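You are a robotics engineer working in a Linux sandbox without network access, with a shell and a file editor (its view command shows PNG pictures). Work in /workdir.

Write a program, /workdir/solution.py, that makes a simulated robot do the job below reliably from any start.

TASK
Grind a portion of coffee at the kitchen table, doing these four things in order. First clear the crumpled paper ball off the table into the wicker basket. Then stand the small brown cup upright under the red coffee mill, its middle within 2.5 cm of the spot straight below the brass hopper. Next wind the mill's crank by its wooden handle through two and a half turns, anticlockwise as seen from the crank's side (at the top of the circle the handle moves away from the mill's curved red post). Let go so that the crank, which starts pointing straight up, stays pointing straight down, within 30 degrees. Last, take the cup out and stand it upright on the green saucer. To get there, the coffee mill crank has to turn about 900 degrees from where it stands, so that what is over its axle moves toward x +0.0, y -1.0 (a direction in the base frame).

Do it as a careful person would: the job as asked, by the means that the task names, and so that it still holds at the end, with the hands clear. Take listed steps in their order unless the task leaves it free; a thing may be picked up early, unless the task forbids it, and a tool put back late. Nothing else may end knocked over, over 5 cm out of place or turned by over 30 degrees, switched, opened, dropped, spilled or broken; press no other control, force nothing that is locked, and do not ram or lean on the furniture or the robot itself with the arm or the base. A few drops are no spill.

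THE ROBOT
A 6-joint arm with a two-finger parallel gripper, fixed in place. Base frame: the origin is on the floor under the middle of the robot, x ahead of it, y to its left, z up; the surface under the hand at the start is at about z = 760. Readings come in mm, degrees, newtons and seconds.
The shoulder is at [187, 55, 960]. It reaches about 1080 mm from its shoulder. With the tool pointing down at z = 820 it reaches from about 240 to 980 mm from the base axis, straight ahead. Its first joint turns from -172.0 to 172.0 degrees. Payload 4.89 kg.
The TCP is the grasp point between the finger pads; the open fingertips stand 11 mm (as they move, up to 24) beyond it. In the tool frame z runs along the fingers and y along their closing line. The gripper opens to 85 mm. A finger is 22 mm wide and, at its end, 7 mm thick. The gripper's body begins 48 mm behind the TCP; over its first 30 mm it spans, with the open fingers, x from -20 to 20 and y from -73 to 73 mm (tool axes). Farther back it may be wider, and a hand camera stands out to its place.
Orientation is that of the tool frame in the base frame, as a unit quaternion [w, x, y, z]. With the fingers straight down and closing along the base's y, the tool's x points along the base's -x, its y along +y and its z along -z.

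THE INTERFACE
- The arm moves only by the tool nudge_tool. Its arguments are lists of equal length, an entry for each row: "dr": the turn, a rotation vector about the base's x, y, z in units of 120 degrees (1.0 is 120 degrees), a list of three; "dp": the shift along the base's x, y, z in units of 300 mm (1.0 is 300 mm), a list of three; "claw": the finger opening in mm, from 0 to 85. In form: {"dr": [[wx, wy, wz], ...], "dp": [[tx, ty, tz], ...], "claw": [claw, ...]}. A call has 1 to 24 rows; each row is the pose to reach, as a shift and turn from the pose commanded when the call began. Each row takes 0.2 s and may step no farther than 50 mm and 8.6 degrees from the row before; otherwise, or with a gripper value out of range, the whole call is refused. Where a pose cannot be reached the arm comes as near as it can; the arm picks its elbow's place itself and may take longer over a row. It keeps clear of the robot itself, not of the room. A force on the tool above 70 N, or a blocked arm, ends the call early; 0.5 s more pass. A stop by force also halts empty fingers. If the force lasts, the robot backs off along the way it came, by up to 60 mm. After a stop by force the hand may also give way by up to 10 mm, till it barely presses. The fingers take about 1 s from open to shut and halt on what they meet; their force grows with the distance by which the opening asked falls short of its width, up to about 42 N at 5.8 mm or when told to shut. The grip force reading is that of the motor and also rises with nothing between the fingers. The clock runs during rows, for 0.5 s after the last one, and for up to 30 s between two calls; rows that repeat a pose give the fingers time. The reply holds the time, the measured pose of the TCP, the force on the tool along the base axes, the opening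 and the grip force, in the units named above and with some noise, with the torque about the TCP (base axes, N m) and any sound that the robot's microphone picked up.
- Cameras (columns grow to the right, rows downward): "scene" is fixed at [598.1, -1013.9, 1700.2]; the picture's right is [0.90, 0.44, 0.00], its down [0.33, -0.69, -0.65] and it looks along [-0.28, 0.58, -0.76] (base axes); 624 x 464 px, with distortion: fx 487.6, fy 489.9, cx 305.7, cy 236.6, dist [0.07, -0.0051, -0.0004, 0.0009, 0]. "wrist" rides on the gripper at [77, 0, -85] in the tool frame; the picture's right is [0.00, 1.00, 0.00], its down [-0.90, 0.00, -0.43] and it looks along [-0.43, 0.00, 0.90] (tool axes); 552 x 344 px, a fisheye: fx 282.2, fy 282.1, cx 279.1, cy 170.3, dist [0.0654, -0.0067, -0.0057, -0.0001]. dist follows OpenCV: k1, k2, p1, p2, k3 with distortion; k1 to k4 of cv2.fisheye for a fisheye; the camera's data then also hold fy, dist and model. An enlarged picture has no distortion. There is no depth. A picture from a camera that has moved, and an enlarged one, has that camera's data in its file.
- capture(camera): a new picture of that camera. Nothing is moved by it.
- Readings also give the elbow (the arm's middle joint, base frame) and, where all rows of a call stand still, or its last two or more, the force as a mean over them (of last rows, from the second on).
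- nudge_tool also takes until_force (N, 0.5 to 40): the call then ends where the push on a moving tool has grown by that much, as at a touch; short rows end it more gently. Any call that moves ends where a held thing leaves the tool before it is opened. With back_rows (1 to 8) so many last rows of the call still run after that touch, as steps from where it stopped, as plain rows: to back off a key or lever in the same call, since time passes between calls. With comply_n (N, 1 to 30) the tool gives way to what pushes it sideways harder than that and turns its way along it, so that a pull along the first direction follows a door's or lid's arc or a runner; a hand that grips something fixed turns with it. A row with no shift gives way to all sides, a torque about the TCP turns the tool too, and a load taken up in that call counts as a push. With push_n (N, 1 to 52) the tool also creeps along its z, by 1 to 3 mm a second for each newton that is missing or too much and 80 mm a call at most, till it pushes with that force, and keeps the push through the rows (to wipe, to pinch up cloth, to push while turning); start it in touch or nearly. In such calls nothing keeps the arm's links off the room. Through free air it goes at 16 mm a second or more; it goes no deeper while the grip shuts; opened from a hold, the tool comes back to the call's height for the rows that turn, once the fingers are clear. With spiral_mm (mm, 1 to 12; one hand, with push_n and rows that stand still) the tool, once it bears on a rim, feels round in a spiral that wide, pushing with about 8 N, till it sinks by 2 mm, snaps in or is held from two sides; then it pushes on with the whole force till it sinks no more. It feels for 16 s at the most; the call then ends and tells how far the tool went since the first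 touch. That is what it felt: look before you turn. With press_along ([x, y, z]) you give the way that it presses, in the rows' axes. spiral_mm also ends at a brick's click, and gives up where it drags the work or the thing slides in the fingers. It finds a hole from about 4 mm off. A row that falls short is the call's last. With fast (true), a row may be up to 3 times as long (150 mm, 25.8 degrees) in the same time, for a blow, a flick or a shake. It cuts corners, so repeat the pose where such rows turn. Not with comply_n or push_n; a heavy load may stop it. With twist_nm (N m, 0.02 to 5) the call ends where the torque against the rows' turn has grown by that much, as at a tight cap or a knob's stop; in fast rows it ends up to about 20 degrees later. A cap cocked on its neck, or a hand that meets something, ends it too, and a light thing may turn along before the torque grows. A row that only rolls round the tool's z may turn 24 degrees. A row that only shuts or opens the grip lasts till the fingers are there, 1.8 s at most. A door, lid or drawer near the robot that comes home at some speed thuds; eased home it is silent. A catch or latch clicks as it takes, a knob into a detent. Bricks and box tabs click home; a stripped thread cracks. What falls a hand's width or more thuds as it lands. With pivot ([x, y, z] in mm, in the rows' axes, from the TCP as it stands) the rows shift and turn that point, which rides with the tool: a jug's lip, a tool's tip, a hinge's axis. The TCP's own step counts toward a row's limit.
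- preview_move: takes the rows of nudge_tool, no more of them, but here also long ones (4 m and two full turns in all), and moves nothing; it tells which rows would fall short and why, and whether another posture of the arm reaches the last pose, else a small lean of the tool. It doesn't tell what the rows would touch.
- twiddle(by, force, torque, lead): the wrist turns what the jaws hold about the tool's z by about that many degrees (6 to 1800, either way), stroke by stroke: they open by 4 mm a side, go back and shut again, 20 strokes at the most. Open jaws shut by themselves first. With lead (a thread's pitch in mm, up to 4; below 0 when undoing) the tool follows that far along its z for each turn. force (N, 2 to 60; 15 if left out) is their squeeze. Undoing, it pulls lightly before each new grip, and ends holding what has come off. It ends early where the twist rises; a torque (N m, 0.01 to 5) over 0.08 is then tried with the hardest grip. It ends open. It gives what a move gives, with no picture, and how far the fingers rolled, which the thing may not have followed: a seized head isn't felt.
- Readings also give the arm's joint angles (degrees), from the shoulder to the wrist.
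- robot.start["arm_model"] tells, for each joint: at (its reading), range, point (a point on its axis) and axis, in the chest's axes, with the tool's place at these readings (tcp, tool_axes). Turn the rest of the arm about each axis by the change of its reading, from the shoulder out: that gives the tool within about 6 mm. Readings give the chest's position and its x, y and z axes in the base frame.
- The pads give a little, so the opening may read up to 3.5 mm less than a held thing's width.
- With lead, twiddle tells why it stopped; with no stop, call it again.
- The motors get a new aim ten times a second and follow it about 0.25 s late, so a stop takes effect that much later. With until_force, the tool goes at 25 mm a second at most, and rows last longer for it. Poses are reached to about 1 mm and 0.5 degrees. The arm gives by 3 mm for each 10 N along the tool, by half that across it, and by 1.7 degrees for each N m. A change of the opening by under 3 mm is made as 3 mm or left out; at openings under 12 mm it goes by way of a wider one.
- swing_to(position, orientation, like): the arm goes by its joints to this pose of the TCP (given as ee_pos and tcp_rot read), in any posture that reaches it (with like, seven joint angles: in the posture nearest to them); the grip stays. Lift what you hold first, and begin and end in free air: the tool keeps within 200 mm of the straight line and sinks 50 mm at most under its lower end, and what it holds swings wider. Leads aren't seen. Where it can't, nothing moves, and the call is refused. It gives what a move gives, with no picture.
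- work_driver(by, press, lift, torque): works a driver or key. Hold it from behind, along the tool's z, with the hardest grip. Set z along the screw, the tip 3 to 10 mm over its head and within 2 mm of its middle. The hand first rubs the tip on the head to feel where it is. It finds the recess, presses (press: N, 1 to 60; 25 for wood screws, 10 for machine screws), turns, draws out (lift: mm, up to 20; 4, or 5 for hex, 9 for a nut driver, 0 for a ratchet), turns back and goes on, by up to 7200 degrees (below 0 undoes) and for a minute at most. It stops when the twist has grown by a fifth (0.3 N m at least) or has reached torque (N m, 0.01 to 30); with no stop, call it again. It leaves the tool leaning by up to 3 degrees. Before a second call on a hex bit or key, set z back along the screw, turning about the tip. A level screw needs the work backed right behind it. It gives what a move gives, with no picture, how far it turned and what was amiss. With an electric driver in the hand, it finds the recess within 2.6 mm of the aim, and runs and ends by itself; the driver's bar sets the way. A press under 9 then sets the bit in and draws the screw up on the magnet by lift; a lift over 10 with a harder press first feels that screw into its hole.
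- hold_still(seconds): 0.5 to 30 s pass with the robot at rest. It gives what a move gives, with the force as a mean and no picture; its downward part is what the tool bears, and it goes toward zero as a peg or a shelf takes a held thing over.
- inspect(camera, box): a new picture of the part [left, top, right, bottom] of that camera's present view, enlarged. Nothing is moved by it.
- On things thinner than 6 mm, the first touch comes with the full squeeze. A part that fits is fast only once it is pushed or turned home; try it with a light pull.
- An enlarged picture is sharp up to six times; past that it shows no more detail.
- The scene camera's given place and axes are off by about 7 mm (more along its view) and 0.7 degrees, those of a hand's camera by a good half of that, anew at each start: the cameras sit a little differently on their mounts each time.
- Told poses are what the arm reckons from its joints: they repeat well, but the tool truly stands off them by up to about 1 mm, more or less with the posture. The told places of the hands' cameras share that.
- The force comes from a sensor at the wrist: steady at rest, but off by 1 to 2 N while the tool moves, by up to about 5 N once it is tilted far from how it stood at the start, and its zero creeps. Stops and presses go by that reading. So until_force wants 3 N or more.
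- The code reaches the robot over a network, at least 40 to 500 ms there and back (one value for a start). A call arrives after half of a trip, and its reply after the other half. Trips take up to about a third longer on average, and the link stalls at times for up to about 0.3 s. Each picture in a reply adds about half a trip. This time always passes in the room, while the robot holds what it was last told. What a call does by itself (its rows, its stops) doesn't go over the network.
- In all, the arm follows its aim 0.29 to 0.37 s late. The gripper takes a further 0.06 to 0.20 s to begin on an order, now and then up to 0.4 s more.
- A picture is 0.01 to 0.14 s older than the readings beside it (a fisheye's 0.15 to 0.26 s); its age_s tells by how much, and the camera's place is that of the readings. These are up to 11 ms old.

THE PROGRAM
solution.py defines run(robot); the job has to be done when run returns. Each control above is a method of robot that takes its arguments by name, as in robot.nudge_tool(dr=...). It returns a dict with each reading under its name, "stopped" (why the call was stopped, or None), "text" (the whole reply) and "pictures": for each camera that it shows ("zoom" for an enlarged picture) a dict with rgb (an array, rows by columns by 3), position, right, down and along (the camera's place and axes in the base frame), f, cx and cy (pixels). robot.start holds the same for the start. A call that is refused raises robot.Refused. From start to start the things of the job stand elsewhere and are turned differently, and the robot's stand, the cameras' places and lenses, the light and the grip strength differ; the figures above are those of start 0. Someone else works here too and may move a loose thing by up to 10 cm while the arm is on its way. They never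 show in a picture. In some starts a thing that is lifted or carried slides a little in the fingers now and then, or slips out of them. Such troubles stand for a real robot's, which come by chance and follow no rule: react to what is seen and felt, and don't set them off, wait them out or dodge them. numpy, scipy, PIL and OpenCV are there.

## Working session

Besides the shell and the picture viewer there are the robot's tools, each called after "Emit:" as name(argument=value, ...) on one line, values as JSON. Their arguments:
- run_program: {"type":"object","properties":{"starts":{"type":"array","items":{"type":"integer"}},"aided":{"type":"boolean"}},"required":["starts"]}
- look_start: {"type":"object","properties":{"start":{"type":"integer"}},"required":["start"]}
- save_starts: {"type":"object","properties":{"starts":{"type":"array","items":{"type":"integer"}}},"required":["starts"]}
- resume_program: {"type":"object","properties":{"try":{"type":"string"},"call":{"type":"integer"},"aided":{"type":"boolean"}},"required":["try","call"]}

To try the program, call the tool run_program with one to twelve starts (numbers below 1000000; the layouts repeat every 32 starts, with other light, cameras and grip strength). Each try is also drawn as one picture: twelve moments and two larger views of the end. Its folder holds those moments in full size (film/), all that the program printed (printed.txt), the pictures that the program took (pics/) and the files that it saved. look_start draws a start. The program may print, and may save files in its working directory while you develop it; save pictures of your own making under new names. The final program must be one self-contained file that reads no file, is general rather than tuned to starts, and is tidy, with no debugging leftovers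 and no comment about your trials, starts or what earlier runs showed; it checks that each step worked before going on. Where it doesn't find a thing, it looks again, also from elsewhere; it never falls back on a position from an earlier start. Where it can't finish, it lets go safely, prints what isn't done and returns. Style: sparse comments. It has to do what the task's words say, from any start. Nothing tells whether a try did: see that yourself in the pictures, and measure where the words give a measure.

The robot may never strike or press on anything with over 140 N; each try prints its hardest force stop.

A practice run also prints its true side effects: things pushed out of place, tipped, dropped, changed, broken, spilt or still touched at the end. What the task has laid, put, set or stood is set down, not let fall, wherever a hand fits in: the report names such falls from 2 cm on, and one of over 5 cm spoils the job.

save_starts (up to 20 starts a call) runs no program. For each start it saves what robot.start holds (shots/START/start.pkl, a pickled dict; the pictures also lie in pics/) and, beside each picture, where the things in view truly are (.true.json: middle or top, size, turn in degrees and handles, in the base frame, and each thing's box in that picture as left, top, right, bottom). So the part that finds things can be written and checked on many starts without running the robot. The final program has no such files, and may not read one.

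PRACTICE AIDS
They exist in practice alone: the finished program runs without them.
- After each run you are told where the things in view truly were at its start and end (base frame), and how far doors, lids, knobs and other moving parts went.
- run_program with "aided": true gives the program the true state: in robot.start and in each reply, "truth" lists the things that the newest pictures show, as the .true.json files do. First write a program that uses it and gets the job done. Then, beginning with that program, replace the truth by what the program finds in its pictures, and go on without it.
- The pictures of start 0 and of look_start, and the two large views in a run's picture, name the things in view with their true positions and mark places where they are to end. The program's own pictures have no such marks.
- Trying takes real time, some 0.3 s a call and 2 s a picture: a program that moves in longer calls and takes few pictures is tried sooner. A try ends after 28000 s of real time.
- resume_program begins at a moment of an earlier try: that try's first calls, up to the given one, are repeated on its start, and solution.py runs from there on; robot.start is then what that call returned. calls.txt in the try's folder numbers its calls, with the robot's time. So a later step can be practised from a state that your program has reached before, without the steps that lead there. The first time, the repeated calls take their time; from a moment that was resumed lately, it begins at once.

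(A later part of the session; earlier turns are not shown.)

```bash
cd /workdir; ls -R runs/003_start0 | head -50; cat runs/003_start0/calls.txt; head -c 5000 runs/003_start0/printed.txt
```

```text
runs/003_start0:
calls.txt
film
film.png
pics
printed.txt
solution.py

runs/003_start0/film:
00_0s.png
01_0s.png
02_0s.png
03_0s.png
04_0s.png
05_0s.png
06_3s.png
07_3s.png
08_3s.png
09_3s.png
10_3s.png
11_3s.png

runs/003_start0/pics:
000_scene.json
000_scene.png
000_wrist.json
000_wrist.png
001_zoom.json
001_zoom.png
002_zoom.json
002_zoom.png
003_zoom.json
003_zoom.png
004_zoom.json
004_zoom.png
005_zoom.json
005_zoom.png
008_wrist.json
008_wrist.png
1 0.1 s inspect
2 0.2 s inspect
3 0.4 s inspect
4 0.5 s inspect
5 0.6 s inspect
6 1.8 s nudge_tool
7 1.9 s preview_move
8 1.9 s capture
9 3.1 s hold_still
/workdir/runs/003_start0 3.13.15 (main, Aug  5 2026, 12:25:43) [GCC 15.3.0] ['Refused', 'start']
dict_keys(['stopped', 'text', 't', 'ee_pos', 'tcp_rot', 'force', 'ft_torque', 'width', 'grasp_force', 'joint angles', 'elbow', 'chest position', 'chest axes', 'truth', 'pictures', 'arm_model'])
4.85 times; it has an f, cx and cy of its own
{'position': array([  598.1, -1013.9,  1700.2]), 'right': array([0.8995, 0.4369, 0.    ]), 'down': array([ 0.3332, -0.686 , -0.6468]), 'along': array([-0.2826,  0.5818, -0.7627]), 'f': 2367.1, 'cx': -143.0, 'cy': 104.2, 'age_s': 0.065, 'rgb': (458, 624, 3)}
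7.73 times; it has an f, cx and cy of its own
{'position': array([  598.1, -1013.9,  1700.2]), 'right': array([0.8995, 0.4369, 0.    ]), 'down': array([ 0.3332, -0.686 , -0.6468]), 'along': array([-0.2826,  0.5818, -0.7627]), 'f': 3767.4, 'cx': 47.8, 'cy': -486.6, 'age_s': 0.062, 'rgb': (458, 624, 3)}
9.35 times; it has an f, cx and cy of its own
{'position': array([  598.1, -1013.9,  1700.2]), 'right': array([0.8995, 0.4369, 0.    ]), 'down': array([ 0.3332, -0.686 , -0.6468]), 'along': array([-0.2826,  0.5818, -0.7627]), 'f': 4559.3, 'cx': 1405.3, 'cy': -1274.6, 'age_s': 0.069, 'rgb': (458, 624, 3)}
3.14 times; it has an f, cx and cy of its own
{'position': array([  598.1, -1013.9,  1700.2]), 'right': array([0.8995, 0.4369, 0.    ]), 'down': array([ 0.3332, -0.686 , -0.6468]), 'along': array([-0.2826,  0.5818, -0.7627]), 'f': 1529.8, 'cx': 158.4, 'cy': 726.8, 'age_s': 0.066, 'rgb': (458, 624, 3)}
{'position': array([ 280.2, -349.6, 1274.8]), 'right': array([ 2.0e-04,  1.0e+00, -1.4e-03]), 'down': array([9.030e-01, 3.000e-04, 4.296e-01]), 'along': array([ 0.4296, -0.0014, -0.903 ]), 'f': 742.0, 'cx': 380.6, 'cy': 199.4, 'age_s': 0.211, 'rgb': (552, 552, 3)}
t: 1.8
ee_pos: [356.7, -349.6, 1250.3]
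tcp_rot: [0.0, 0.0, 1.0, -0.001]
force: [-0.1, 0.0, 0.4]
ft_torque: [0.0, -0.02, 0.0]
width: 85.1
grasp_force: 0.1
joint angles: [-66.6, -5.2, 0.0, 79.1, 74.0, 90.0, -66.6]
elbow: [50.8, 38.3, 1382.9]
joints allow a turn about the tool's z of: [240.0, -100.0]
chest position: [0.0, 0.1, 960.1]
chest axes: [[1.0, 0.0, 0.0], [0.0, 1.0, 0.0], [0.0, 0.0, 1.0]] dict_keys(['stopped', 'text', 't', 'ee_pos', 'tcp_rot', 'force', 'ft_torque', 'width', 'grasp_force', 'joint angles', 'elbow', "joints allow a turn about the tool's z of", 'chest position', 'chest axes', 'truth', 'pictures']) dict_keys([])
{'stopped': None, 'text': 'would fall short: row 2 (row 2: joint 3 at its end (1 is at the shoulder); short by 593.0 mm and 0.0 degrees; no clear posture reaches the last pose from here)', 'would fall short': 'row 2 (row 2: joint 3 at its end (1 is at the shoulder); short by 593.0 mm and 0.0 degrees; no clear posture reaches the last pose from here)', 'truth': [{'name': 'paper ball', 'centre': [220.0, -781.0, 778.0], 'size': [63.0, 55.0, 35.0], 'yaw': 56.0, 'tilt': 0, 'foot_top_z': [760.0, 795.0]}, {'name': 'wicker basket', 'centre': [240.0, -365.0, 812.0], 'size': [222.0, 222.0, 104.0], 'yaw': -101.0, 'tilt': 0, 'foot_top_z': [760.0, 864.0]}, {'name': 'coffee cup', 'centre': [430.0, -530.0, 789.0], 'size': [85.0, 63.0, 59.0], 'yaw': -63.0, 'tilt': 0, 'foot_top_z': [760.0, 819.0]}, {'name': 'spot under the coffee mill', 'top': [470.0, -445.0, 760.0], 'size': [80.0, 80.0], 'yaw': 0.0}, {'name': 'coffee mill crank', 'centre': [550.0, -445.0, 963.0], 'handles': [[570.0, -445.0, 986.0]], 'moves': 'turns', 'axis': [1.0, 0.0, 0.0], 'pivot': [520.0, -445.0, 915.0], 'now': 0.0, 'shut_open': [0.0, 360.0]}, {'name': 'glass saucer', 'centre': [600.0, -600.0, 771.0], 'size': [158.0, 158.0, 22.0],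 'yaw': 0.0, 'tilt': 0, 'foot_top_z': [760.0, 782.0]}], 'pictures': {}}
taken dict_keys(['stopped', 'text', 'taken', 'truth', 'pictures']) dict_keys(['wrist'])
t: 3.1
ee_pos: [356.7, -349.6, 1250.3]
tcp_rot: [0.0, 0.0, 1.0, 0.0]
force: [0.0, -0.2, 0.2]
mean force: [0.0, -0.03, 0.14]
ft_torque: [0.02, 0.0, 0.0]
width: 85.1
grasp_force: 0.0
joint angles: [-66.6, -5.1, 0.0, 79.0, 73.9, 90.0, -66.6]
elbow: [50.8, 38.3, 1382.9]
chest position: [0.0, 0.1, 960.1]
chest axes: [[1.0, 0.0, 0.0], [0.0, 1.0, 0.0], [0.0, 0.0, 1.0]] dict_keys(['stopped', 'text', 't', 'ee_pos', 'tcp_rot', 'force', 'mean force', 'ft_torque', 'width', 'grasp_force', 'joint angles', 'elbow', 'chest position', 'chest axes', 'truth', 'pictures']) dict_keys([])
```

View /workdir/runs/003_start0/pics/001_zoom.png

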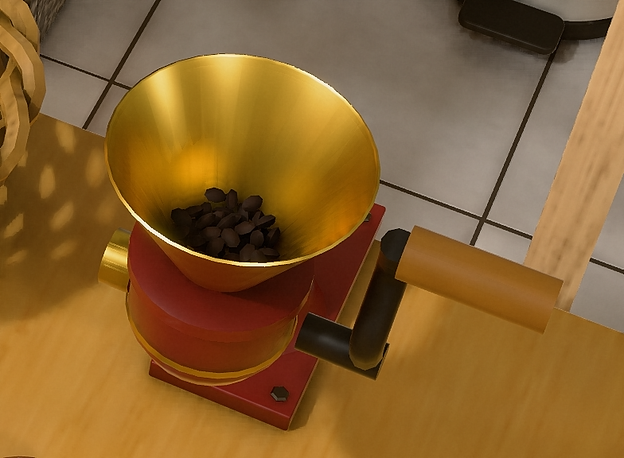

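View /workdir/runs/003_start0/pics/002_zoom.png

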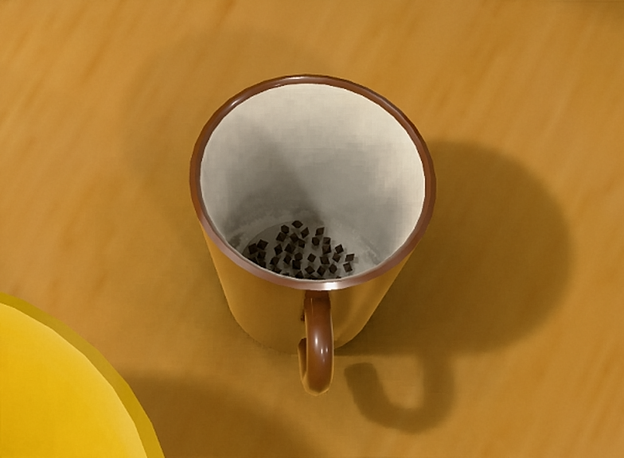

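View /workdir/runs/003_start0/pics/005_zoom.png

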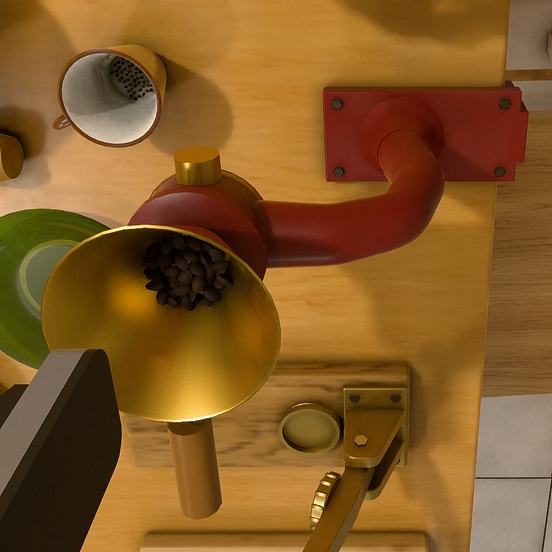

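View /workdir/runs/003_start0/film.png

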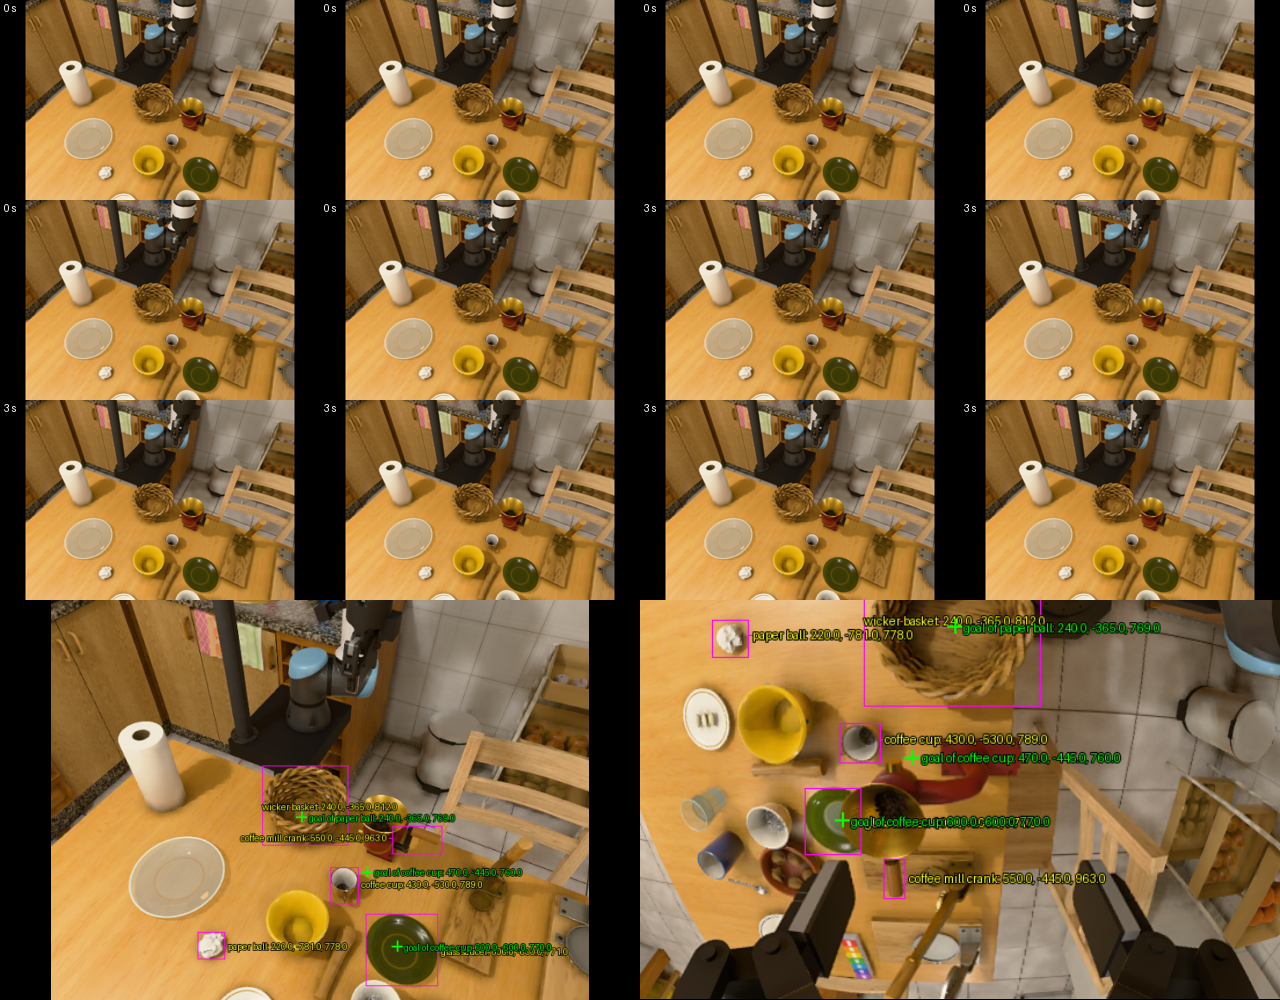

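```bash
cd /workdir; cat > dev/lib.py <<'E'
import numpy as np, cv2, json, pickle
from scipy.spatial.transform import Rotation as Rot

def unit(v):
    v=np.asarray(v,float); return v/np.linalg.norm(v)
def Rz(a):
    a=np.radians(a); return np.array([[np.cos(a),-np.sin(a),0],[np.sin(a),np.cos(a),0],[0,0,1.]])
def q2R(q): return Rot.from_quat([q[1],q[2],q[3],q[0]]).as_matrix()
def R2q(R):
    q=Rot.from_matrix(R).as_quat(); return [float(q[3]),float(q[0]),float(q[1]),float(q[2])]
def frame(z,x):
    z=unit(z); x=np.asarray(x,float); x=unit(x-z*(x@z)); return np.column_stack([x,np.cross(z,x),z])

class Cam:
    def __init__(s,p):
        s.rgb=p.get('rgb'); s.pos=np.array(p['position'],float)
        s.R=np.array([p['right'],p['down'],p['along']],float)
        s.f=np.array([p['f'],p.get('fy',p['f'])]); s.c=np.array([p['cx'],p['cy']])
        s.model=p.get('model'); s.dist=np.array(p.get('dist',[0]*5),float)
    def project(s,P):
        P=np.asarray(P,float); X=(P-s.pos)@s.R.T
        if s.model=='fisheye':
            r=np.hypot(X[...,0],X[...,1])+1e-9; t=np.arctan2(r,X[...,2]); k=s.dist; t2=t*t
            td=t*(1+t2*(k[0]+t2*(k[1]+t2*(k[2]+t2*k[3]))))
            u=X[...,:2]*(td/r)[...,None]
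        else:
            x=X[...,0]/X[...,2]; y=X[...,1]/X[...,2]; k1,k2,p1,p2,k3=s.dist; r2=x*x+y*y
            g=1+r2*(k1+r2*(k2+r2*k3))
            u=np.stack([x*g+2*p1*x*y+p2*(r2+2*x*x),y*g+p1*(r2+2*y*y)+2*p2*x*y],-1)
        return u*s.f+s.c
    def ray(s,uv):
        u=(np.asarray(uv,float)-s.c)/s.f
        if s.model=='fisheye':
            td=np.linalg.norm(u,axis=-1)+1e-12; t=td.copy(); k=s.dist
            for _ in range(12):
                t2=t*t; t=td/(1+t2*(k[0]+t2*(k[1]+t2*(k[2]+t2*k[3]))))
            d=np.concatenate([u*(np.sin(t)/td)[...,None],np.cos(t)[...,None]],-1)
        else:
            k1,k2,p1,p2,k3=s.dist; x,y=u[...,0],u[...,1]
            for _ in range(10):
                r2=x*x+y*y; g=1+r2*(k1+r2*(k2+r2*k3))
                x,y=(u[...,0]-2*p1*x*y-p2*(r2+2*x*x))/g,(u[...,1]-p1*(r2+2*y*y)-2*p2*x*y)/g
            d=np.stack([x,y,np.ones_like(x)],-1)
        d=d@s.R; return d/np.linalg.norm(d,axis=-1,keepdims=True)
    def plane(s,uv,z,n=(0,0,1)):
        d=s.ray(uv); n=np.array(n,float); return s.pos+d*((z-s.pos@n)/(d@n))[...,None]

def load(path):
    p=json.load(open(path+'.json')); p['rgb']=cv2.imread(path+'.png')[:,:,::-1].copy(); return Cam(p)

class Arm:
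    def __init__(s,start):
        m=start['arm_model']; idx=[0,1,3,4,5,6]; c=np.array(start['chest position'])
        s.at=np.array(m['at'])[idx]; s.rng=np.array(m['range'])[idx]
        s.pt=np.array(m['point'])[idx]+c; s.ax=np.array([unit(m['axis'][i]) for i in idx])
        s.tcp=np.array(m['tcp'])+c; s.R=np.array(m['tool_axes']).T
    def fk(s,q):
        R=np.eye(3); t=np.zeros(3); P=[];A=[]
        for i in range(6):
            P.append(R@s.pt[i]+t); A.append(R@s.ax[i])
            r=Rot.from_rotvec(s.ax[i]*np.radians(q[i]-s.at[i])).as_matrix()
            t=t+R@(s.pt[i]-r@s.pt[i]); R=R@r
        return R@s.tcp+t,R@s.R,np.array(P),np.array(A)
    def ik(s,p,R,q):
        q=np.array(q,float)
        for _ in range(60):
            pp,RR,P,A=s.fk(q)
            e=np.r_[(p-pp)/300,Rot.from_matrix(R@RR.T).as_rotvec()]
            if np.abs(e).max()<1e-4: return q
            J=np.vstack([np.cross(A,pp-P).T/300,A.T])
            d=np.linalg.solve(J.T@J+1e-4*np.eye(6),J.T@e); d*=min(1,0.3/np.abs(d).max())
            q=q+np.degrees(d)
        return None

class Bot:
    def __init__(s,robot):
        s.r=robot; s.take(robot.start); s.p=s.mp.copy(); s.R=s.mR.copy(); s.claw=min(85,s.last['width'])
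    def take(s,r):
        s.last=r; s.mp=np.array(r['ee_pos'],float); s.mR=q2R(r['tcp_rot']); s.q=np.array(r['joint angles'])[[0,1,3,4,5,6]]
    def rows(s,poses,claw=None,**kw):
        if claw is not None: s.claw=claw
        for i in range(0,len(poses),24):
            ch=poses[i:i+24]
            dp=[((p-s.p)/300).tolist() for p,R in ch]
            dr=[(np.degrees(Rot.from_matrix(R@s.R.T).as_rotvec())/120).tolist() for p,R in ch]
            r=s.r.nudge_tool(dr=dr,dp=dp,claw=[float(s.claw)]*len(ch),**kw); s.take(r)
            if r['stopped']:
                s.p,s.R=s.mp.copy(),s.mR.copy(); print('STOP',r['stopped']); return r
            s.p,s.R=ch[-1][0].copy(),ch[-1][1].copy()
        return r
    def go(s,p,R=None,step=40,ang=7,claw=None,**kw):
        p=np.array(p,float); R=s.R if R is None else R
        w=Rot.from_matrix(R@s.R.T).as_rotvec()
        n=int(max(1,np.ceil(np.linalg.norm(p-s.p)/step),np.ceil(np.degrees(np.linalg.norm(w))/ang)))
        return s.rows([(s.p+(p-s.p)*k/n,Rot.from_rotvec(w*k/n).as_matrix()@s.R) for k in range(1,n+1)],claw,**kw)
    def zoom(s,cam,base,P,rad):
        c=Cam(base); u=c.project(P); r=rad*c.f[0]/np.linalg.norm(P-c.pos)
        h,w=c.rgb.shape[:2]
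        box=[int(max(0,u[0]-r)),int(max(0,u[1]-r)),int(min(w,u[0]+r)),int(min(h,u[1]+r))]
        return s.r.inspect(camera=cam,box=box)['pictures']['zoom']
E
cat > solution.py <<'E'
import sys; sys.path.insert(0,'/workdir/dev')
from lib import *
def run(robot):
    b=Bot(robot); sc=robot.start['pictures']['scene']; c=Cam(sc)
    P=np.array([330,-600,1130.])
    v=unit(P-c.pos)
    right=unit(np.cross(v,[0,0,1])); down=np.cross(v,right)
    def shot(tag):
        b.go(b.p)
        print(tag,b.mp,b.q,b.last['tcp_rot'])
        n=b.zoom('scene',sc,b.mp-b.mR[:,2]*70,125); 
        pickle.dump((n,b.mp,b.mR,b.q),open(f'{tag}a.pkl','wb'))
        n=b.zoom('scene',sc,b.mp-b.mR[:,2]*200,200)
        pickle.dump((n,b.mp,b.mR,b.q),open(f'{tag}b.pkl','wb'))
    P=np.array([400,-620,1100.]); v=unit(P-c.pos); right=unit(np.cross(v,[0,0,1])); down=np.cross(v,right)
    b.go(P,frame(down,-right)); shot('xz')
    b.go(P,claw=60);b.go(P);b.go(P); shot('xz60')
    b.go(P,frame(down,-v),claw=85); shot('yz')
    b.go(P,claw=60);b.go(P);b.go(P); shot('yz60')
    b.go(P,claw=20);b.go(P);b.go(P); shot('yz20')
E
```

```text
(no output)
```

Emit:
run_program(starts=[0], aided=true)

```text
start 0: the program ran to its end; ended at 22 s after 26 calls; force stops 0; side effects: none; picture: runs/004_start0/film.png
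truly, at the start (base frame, mm): paper ball middle [220.0, -781.0, 778.0], turned 56.0 degrees; wicker basket middle [240.0, -365.0, 812.0], turned -101.0 degrees; coffee cup middle [430.0, -530.0, 789.0], turned -63.0 degrees; spot under the coffee mill top [470.0, -445.0, 760.0], turned 0.0 degrees; coffee mill crank middle [550.0, -445.0, 963.0], turned to 0.0 degrees (shut 0.0, open 360.0); glass saucer middle [600.0, -600.0, 771.0], turned 0.0 degrees; nutcracker lever middle [730.0, -410.0, 950.0], turned to 0.0 degrees (shut 0.0, open 76.0)
truly, at the end (base frame, mm): paper ball middle [220.0, -781.0, 778.0], turned 56.0 degrees; wicker basket middle [240.0, -365.0, 812.0], turned -101.0 degrees; coffee cup middle [430.0, -530.0, 789.0], turned -63.0 degrees; spot under the coffee mill top [470.0, -445.0, 760.0], turned 0.0 degrees; coffee mill crank middle [550.0, -445.0, 963.0], turned to 0.0 degrees (shut 0.0, open 360.0); glass saucer middle [600.0, -600.0, 771.0], turned 0.0 degrees; mortar middle [380.0, -670.0, 804.0], turned 0.0 degrees; pestle middle [484.0, -695.0, 776.0], turned 0.0 degrees; sugar bowl middle [595.0, -750.0, 791.0], turned 0.0 degrees; garlic clove middle [370.0, -859.0, 774.0], turned 0.0 degrees; nutcracker lever middle [730.0, -410.0, 950.0], turned to 0.0 degrees (shut 0.0, open 76.0); garlic clove middle [370.0, -880.0, 774.0], turned 0.0 degrees; saucer middle [370.0, -880.0, 767.0], turned 0.0 degrees; garlic clove middle [370.0, -901.0, 773.0], turned 0.0 degrees; water glass middle [550.0, -910.0, 808.0], turned 0.0 degrees; walnut middle [698.0, -726.0, 782.0], turned -126.0 degrees
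truly, parts that move: coffee mill crank turns from 0 (shut) to 360 (open) degrees: 0 at the start, 0 to 0 on the way, 0 at the end; nutcracker lever turns from 0 (shut) to 76 (open) degrees: 0 at the start, 0 to 0 on the way, 0 at the end
xz [ 399.6 -619.8 1100.3] [-75.7  13.9 108.2 175.   80.1 -97.6] [0.104, -0.207, 0.869, -0.438]
xz60 [ 399.6 -619.8 1100.3] [-75.7  13.9 108.2 175.   80.1 -97.6] [0.104, -0.207, 0.869, -0.438]
yz [ 401.6 -620.  1100.4] [ -75.4   14.1  108.1  175.4   80.4 -175.2] [0.196, 0.706, -0.546, 0.407]
yz60 [ 401.6 -620.1 1100.4] [ -75.4   14.1  108.1  175.4   80.4 -175.2] [0.196, 0.706, -0.546, 0.407]
yz20 [ 401.6 -620.1 1100.4] [ -75.4   14.1  108.1  175.4   80.4 -175.2] [0.196, 0.706, -0.546, 0.407]
```

```bash
cd /workdir; cat > dev/grid.py <<'E'
import sys; sys.path.insert(0,'/workdir/dev')
from lib import *
def ortho(cam,o,a,b,ra,rb,sc=3,grid=20,gamma=0.6):
    A=np.arange(ra[0],ra[1],1/sc); B=np.arange(rb[0],rb[1],1/sc)
    P=o+A[None,:,None]*a+B[:,None,None]*b
    u=cam.project(P).astype(np.float32)
    im=cv2.remap(cam.rgb,u[...,0],u[...,1],cv2.INTER_CUBIC)
    im=(255*(im/255.)**gamma).astype(np.uint8)[:,:,::-1].copy()
    ov=im.copy()
    for x in range(int(np.ceil(ra[0]/grid))*grid,ra[1],grid):
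        X=int((x-ra[0])*sc); cv2.line(ov,(X,0),(X,im.shape[0]),(255,255,0),1); cv2.putText(im,str(x),(X+1,12),0,0.38,(0,0,255),1)
    for y in range(int(np.ceil(rb[0]/grid))*grid,rb[1],grid):
        Y=int((y-rb[0])*sc); cv2.line(ov,(0,Y),(im.shape[1],Y),(255,255,0),1); cv2.putText(im,str(y),(1,Y-2),0,0.38,(0,0,255),1)
    return cv2.addWeighted(im,0.75,ov,0.25,0)
E
python3 - <<'E'
import sys; sys.path.insert(0,'/workdir/dev')
from grid import *
d='runs/004_start0/'
ims=[]
for tag,ax in (('xz',0),('yz',1),('yz60',1)):
    n,p,R,q=pickle.load(open(d+tag+'a.pkl','rb'))
    ims.append(ortho(Cam(n),p,R[:,ax],R[:,2],(-100,120),(-190,40)))
cv2.imwrite('view/a.png',np.hstack(ims))
ims=[]
for tag,ax in (('xz',0),('yz',1)):
    n,p,R,q=pickle.load(open(d+tag+'b.pkl','rb'))
    ims.append(ortho(Cam(n),p,R[:,ax],R[:,2],(-180,180),(-380,40),sc=2))
cv2.imwrite('view/b.png',np.hstack(ims))
E
```

```text
(no output)
```

View /workdir/view/a.png

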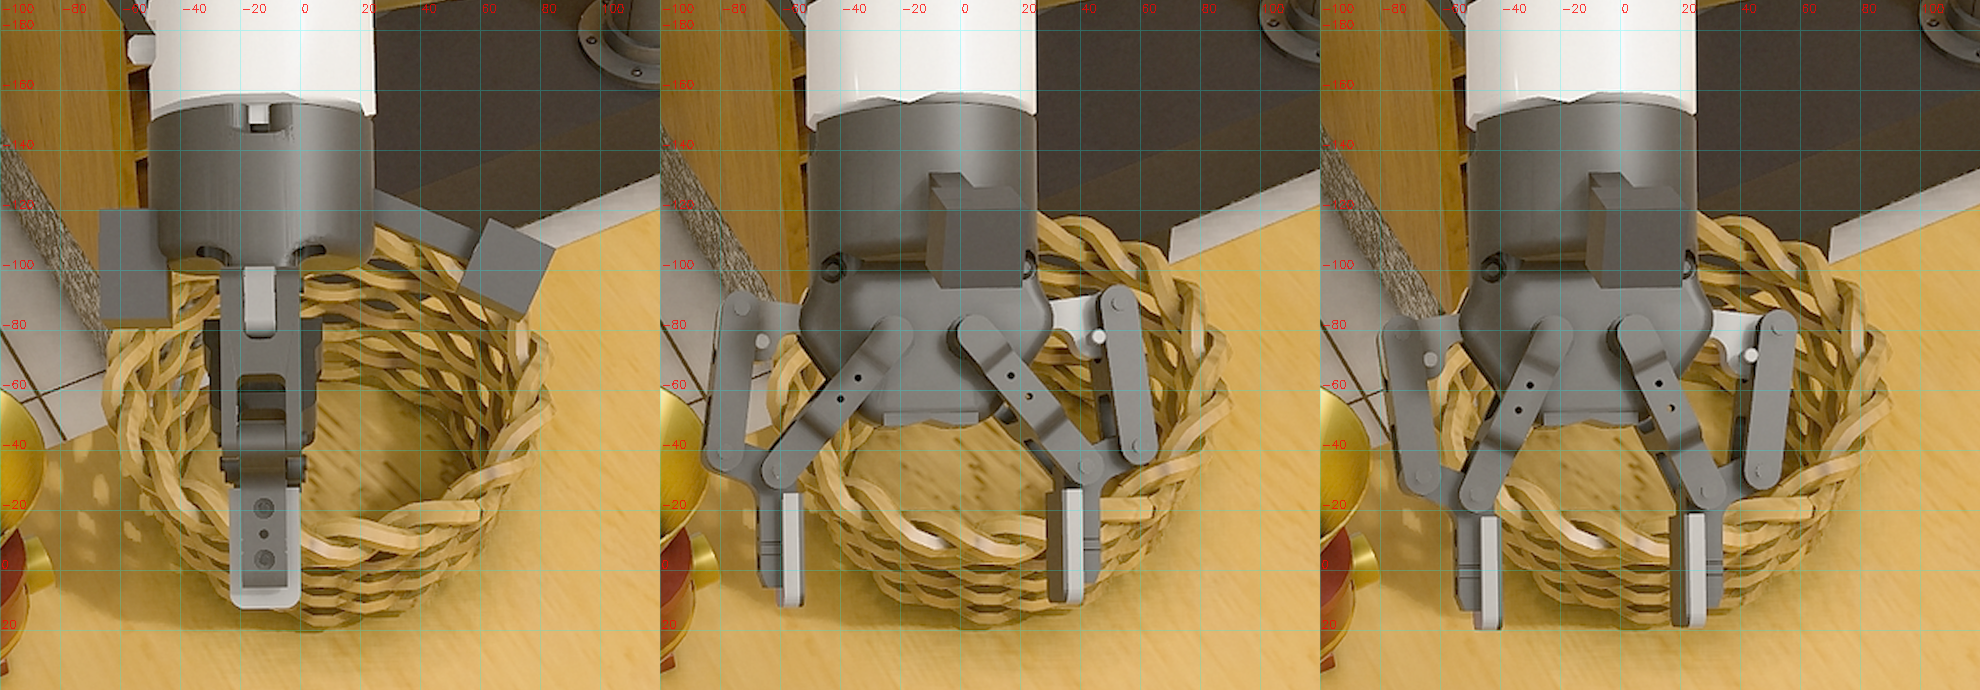

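View /workdir/view/b.png

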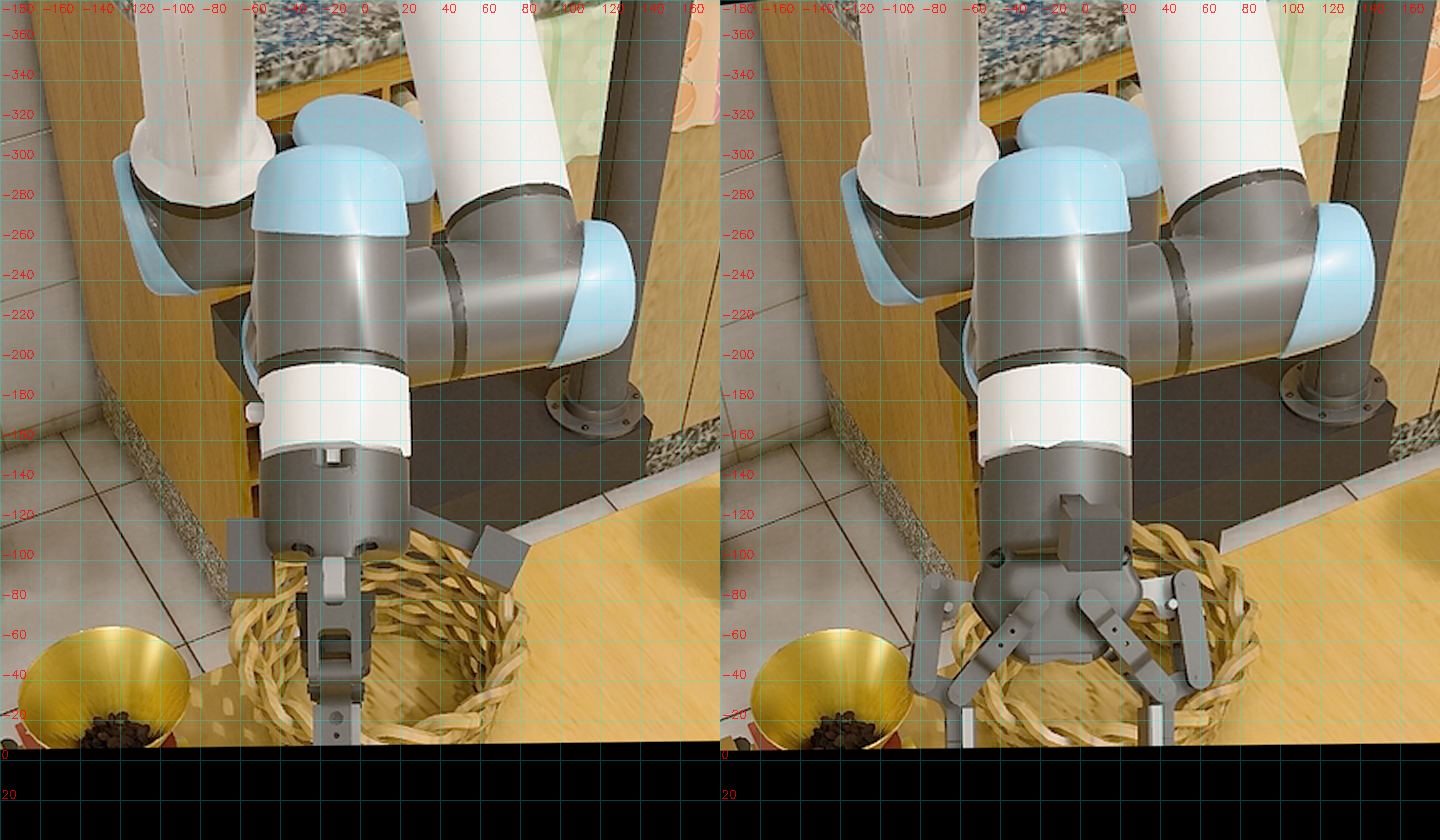

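```bash
cd /workdir; cat > dev/t1.py <<'E'
import sys; sys.path.insert(0,'/workdir/dev')
from lib import *
s=pickle.load(open('shots/0/start.pkl','rb')); arm=Arm(s)
O=np.array([470,-445,760.])
def tool_for(cam,az,tilt,side):
    a=np.radians(az); t=np.radians(tilt); h=np.array([np.cos(a),np.sin(a),0])
    z=h*np.sin(t)+np.array([0,0,-np.cos(t)]); x=side*(h*np.cos(t)+np.array([0,0,np.sin(t)]))
    R=frame(z,x); return O+np.array(cam)-R@np.array([77,0,-85]),R
V=[((-270,0,160),0,55,-1),((-200,-200,160),45,55,-1),((40,-290,165),90,50,-1),((100,-120,420),90,0,-1)]
if __name__=='__main__':
  q=arm.at
  for v in V:
    p,R=tool_for(*v); q2=arm.ik(p,R,q); print(v,p-O,q2)
    if q2 is not None: q=q2; print(np.round(arm.fk(q)[2]-O))
E
python3 dev/t1.py
```

```text
((-270, 0, 160), 0, 55, -1) [-156.20669064    0.          174.32071032] [-100.26969097    8.10746192  128.12750176  121.94852716   36.29531266
 -107.53348982]
[[-410.  445.  200.]
 [-274.  420.  200.]
 [-414.  385.  621.]
 [-462.  118.  338.]
 [-337.   95.  338.]
 [-273.    0.  256.]]
((-200, -200, 160), 45, 55, -1) [-119.5359793  -119.5359793   174.32071032] [ -88.68087117   39.80263924   71.64544817   66.83903116   53.67657381
 -149.01519818]
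[[-410.  445.  200.]
 [-272.  448.  200.]
 [-397.  173.  527.]
 [-388. -191.  383.]
 [-261. -189.  383.]
 [-202. -202.  256.]]
((40, -290, 165), 90, 50, -1) [  40.         -175.39157639  169.3484753 ] None
((100, -120, 420), 90, 0, -1) [100. -43. 335.] [ -54.68612344   28.24988604   61.38736735   89.6330011    90.00505735
 -144.69330704]
[[-410.  445.  200.]
 [-297.  525.  200.]
 [-288.  285.  574.]
 [ -61.  -35.  577.]
 [  42.   39.  577.]
 [ 100.  -43.  477.]]
```

```bash
cd /workdir; cat > solution.py <<'E'
import sys; sys.path.insert(0,'/workdir/dev')
from lib import *
from t1 import tool_for,O
def run(robot):
    b=Bot(robot)
    def shot(tag,T):
        b.go(b.p)
        print(tag,b.mp,b.q,b.last['tcp_rot'])
        w=robot.capture(camera='wrist')['pictures']['wrist']
        out=[w]+[b.zoom('wrist',w,O+np.array(P),r) for P,r in T]
        pickle.dump(out,open(f'{tag}.pkl','wb'))
    p,R=tool_for((-280,0,170),0,55,-1)
    b.go(p+[0,0,200],R); b.go(p); shot('v1',[((0,40,130),150),((0,0,170),90),((-40,-85,30),50)])
    p,R=tool_for((-210,-210,170),45,55,-1)
    b.go(p,R); shot('v2',[((20,20,130),150),((50,0,190),90),((-40,-85,30),50)])
    b.go(p+[0,0,200])
    p,R=tool_for((-60,-290,260),68,45,-1)
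    b.go(p,R); shot('v3',[((20,20,130),150),((50,0,190),90),((260,0,130),200),((130,-155,10),100)])
    b.go(p+[0,0,120])
    p,R=tool_for((60,-180,450),90,0,-1)
    b.go(p,R); shot('v4',[((50,0,220),110),((260,0,130),200),((0,140,10),100)])
E
```

```text
(no output)
```

Emit:
run_program(starts=[0], aided=true)

```text
start 0: the program crashed; ended at 0 s after 0 calls; force stops 0; side effects: none; picture: runs/005_start0/film.png
truly, at the start (base frame, mm): paper ball middle [220.0, -781.0, 778.0], turned 56.0 degrees; wicker basket middle [240.0, -365.0, 812.0], turned -101.0 degrees; coffee cup middle [430.0, -530.0, 789.0], turned -63.0 degrees; spot under the coffee mill top [470.0, -445.0, 760.0], turned 0.0 degrees; coffee mill crank middle [550.0, -445.0, 963.0], turned to 0.0 degrees (shut 0.0, open 360.0); glass saucer middle [600.0, -600.0, 771.0], turned 0.0 degrees; nutcracker lever middle [730.0, -410.0, 950.0], turned to 0.0 degrees (shut 0.0, open 76.0)
truly, at the end (base frame, mm): paper ball middle [220.0, -781.0, 778.0], turned 56.0 degrees; wicker basket middle [240.0, -365.0, 812.0], turned -101.0 degrees; coffee cup middle [430.0, -530.0, 789.0], turned -63.0 degrees; spot under the coffee mill top [470.0, -445.0, 760.0], turned 0.0 degrees; coffee mill crank middle [550.0, -445.0, 963.0], turned to 0.0 degrees (shut 0.0, open 360.0); glass saucer middle [600.0, -600.0, 771.0], turned 0.0 degrees; nutcracker lever middle [730.0, -410.0, 950.0], turned to 0.0 degrees (shut 0.0, open 76.0)
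truly, parts that move: coffee mill crank turns from 0 (shut) to 360 (open) degrees: 0 at the start, 0 to 0 on the way, 0 at the end; nutcracker lever turns from 0 (shut) to 76 (open) degrees: 0 at the start, 0 to 0 on the way, 0 at the end
Traceback (most recent call last):
  File "solution.py", line 3, in <module>
    from t1 import tool_for,O
  File "/workdir/dev/t1.py", line 3, in <module>
    s=pickle.load(open('shots/0/start.pkl','rb')); arm=Arm(s)
                  ~~~~^^^^^^^^^^^^^^^^^^^^^^^^^^
FileNotFoundError: [Errno 2] No such file or directory: 'shots/0/start.pkl'
```

```bash
cd /workdir; sed -i "s#open('shots/0#open('/workdir/shots/0#" dev/t1.py
```

```text
(no output)
```

Emit:
run_program(starts=[0], aided=true)

```text
start 0: the program ran to its end; ended at 19 s after 28 calls; force stops 0; side effects: none; picture: runs/006_start0/film.png
truly, at the start (base frame, mm): paper ball middle [220.0, -781.0, 778.0], turned 56.0 degrees; wicker basket middle [240.0, -365.0, 812.0], turned -101.0 degrees; coffee cup middle [430.0, -530.0, 789.0], turned -63.0 degrees; spot under the coffee mill top [470.0, -445.0, 760.0], turned 0.0 degrees; coffee mill crank middle [550.0, -445.0, 963.0], turned to 0.0 degrees (shut 0.0, open 360.0); glass saucer middle [600.0, -600.0, 771.0], turned 0.0 degrees; nutcracker lever middle [730.0, -410.0, 950.0], turned to 0.0 degrees (shut 0.0, open 76.0)
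truly, at the end (base frame, mm): paper ball middle [220.0, -781.0, 778.0], turned 56.0 degrees; wicker basket middle [240.0, -365.0, 812.0], turned -101.0 degrees; coffee cup middle [430.0, -530.0, 789.0], turned -63.0 degrees; spot under the coffee mill top [470.0, -445.0, 760.0], turned 0.0 degrees; coffee mill crank middle [550.0, -445.0, 963.0], turned to 0.0 degrees (shut 0.0, open 360.0); glass saucer middle [600.0, -600.0, 771.0], turned 0.0 degrees; nutcracker lever middle [730.0, -410.0, 950.0], turned to 0.0 degrees (shut 0.0, open 76.0); pestle middle [484.0, -695.0, 776.0], turned 0.0 degrees; mortar middle [380.0, -670.0, 804.0], turned 0.0 degrees; sugar bowl middle [595.0, -750.0, 791.0], turned 0.0 degrees; nutcracker middle [730.0, -447.0, 801.0], turned 0.0 degrees; walnut middle [698.0, -726.0, 782.0], turned -126.0 degrees; walnut middle [741.0, -706.0, 780.0], turned 163.0 degrees; walnut middle [698.0, -774.0, 781.0], turned -54.0 degrees; clay dish middle [730.0, -750.0, 778.0], turned 0.0 degrees; walnut middle [770.0, -750.0, 781.0], turned 90.0 degrees
truly, parts that move: coffee mill crank turns from 0 (shut) to 360 (open) degrees: 0 at the start, 0 to 0 on the way, 0 at the end; nutcracker lever turns from 0 (shut) to 76 (open) degrees: 0 at the start, 0 to 0 on the way, 0 at the end
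v1 [ 303.6 -444.7  944.6] [-101.6    6.4  127.4  117.9   36.7 -109.5] [0.461, 0.0, 0.887, 0.0]
v2 [ 340.3 -574.4  943.9] [ -89.5   40.5   68.9   64.1   54.3 -149.8] [0.427, -0.339, 0.819, 0.178]
v3 [ 452.7 -628.5 1014. ] [ -76.4   67.7    3.5   32.2   65.5 -153. ] [0.318, -0.515, 0.767, 0.213]
v4 [ 529.3 -546.7 1008.8] [ -60.1   31.3   69.4  101.    89.8 -150.1] [0.001, -0.707, 0.708, -0.003]
```

```bash
cd /workdir; python3 - <<'E'
import sys; sys.path.insert(0,'/workdir/dev')
from grid import *
d='runs/006_start0/'
O=np.array([470,-445,760.]); ex,ey,ez=np.eye(3)
v1=pickle.load(open(d+'v1.pkl','rb'));v2=pickle.load(open(d+'v2.pkl','rb'));v3=pickle.load(open(d+'v3.pkl','rb'));v4=pickle.load(open(d+'v4.pkl','rb'))
a=ortho(Cam(v1[1]),O,ey,-ez,(-110,200),(-280,20),sc=3,gamma=0.8)
b=ortho(Cam(v3[1]),O,ex,-ez,(-100,170),(-280,20),sc=3,gamma=0.8)
cv2.imwrite('view/a.png',np.hstack([a,b]))
def fit(im): 
    o=np.zeros((344,552,3),np.uint8); s=min(344/im.shape[0],552/im.shape[1]); r=cv2.resize(im,None,fx=s,fy=s,interpolation=cv2.INTER_AREA); o[:r.shape[0],:r.shape[1]]=r[:344,:552]; return o[:,:,::-1]
cv2.imwrite('view/b.png',np.vstack([np.hstack([fit(x['rgb']) for x in r]) for r in ([v1[0],v2[0],v3[0]],[v4[0],v1[3],v2[3]],[v3[3],v3[4],v2[2]])]))
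E
```

```text
(no output)
```

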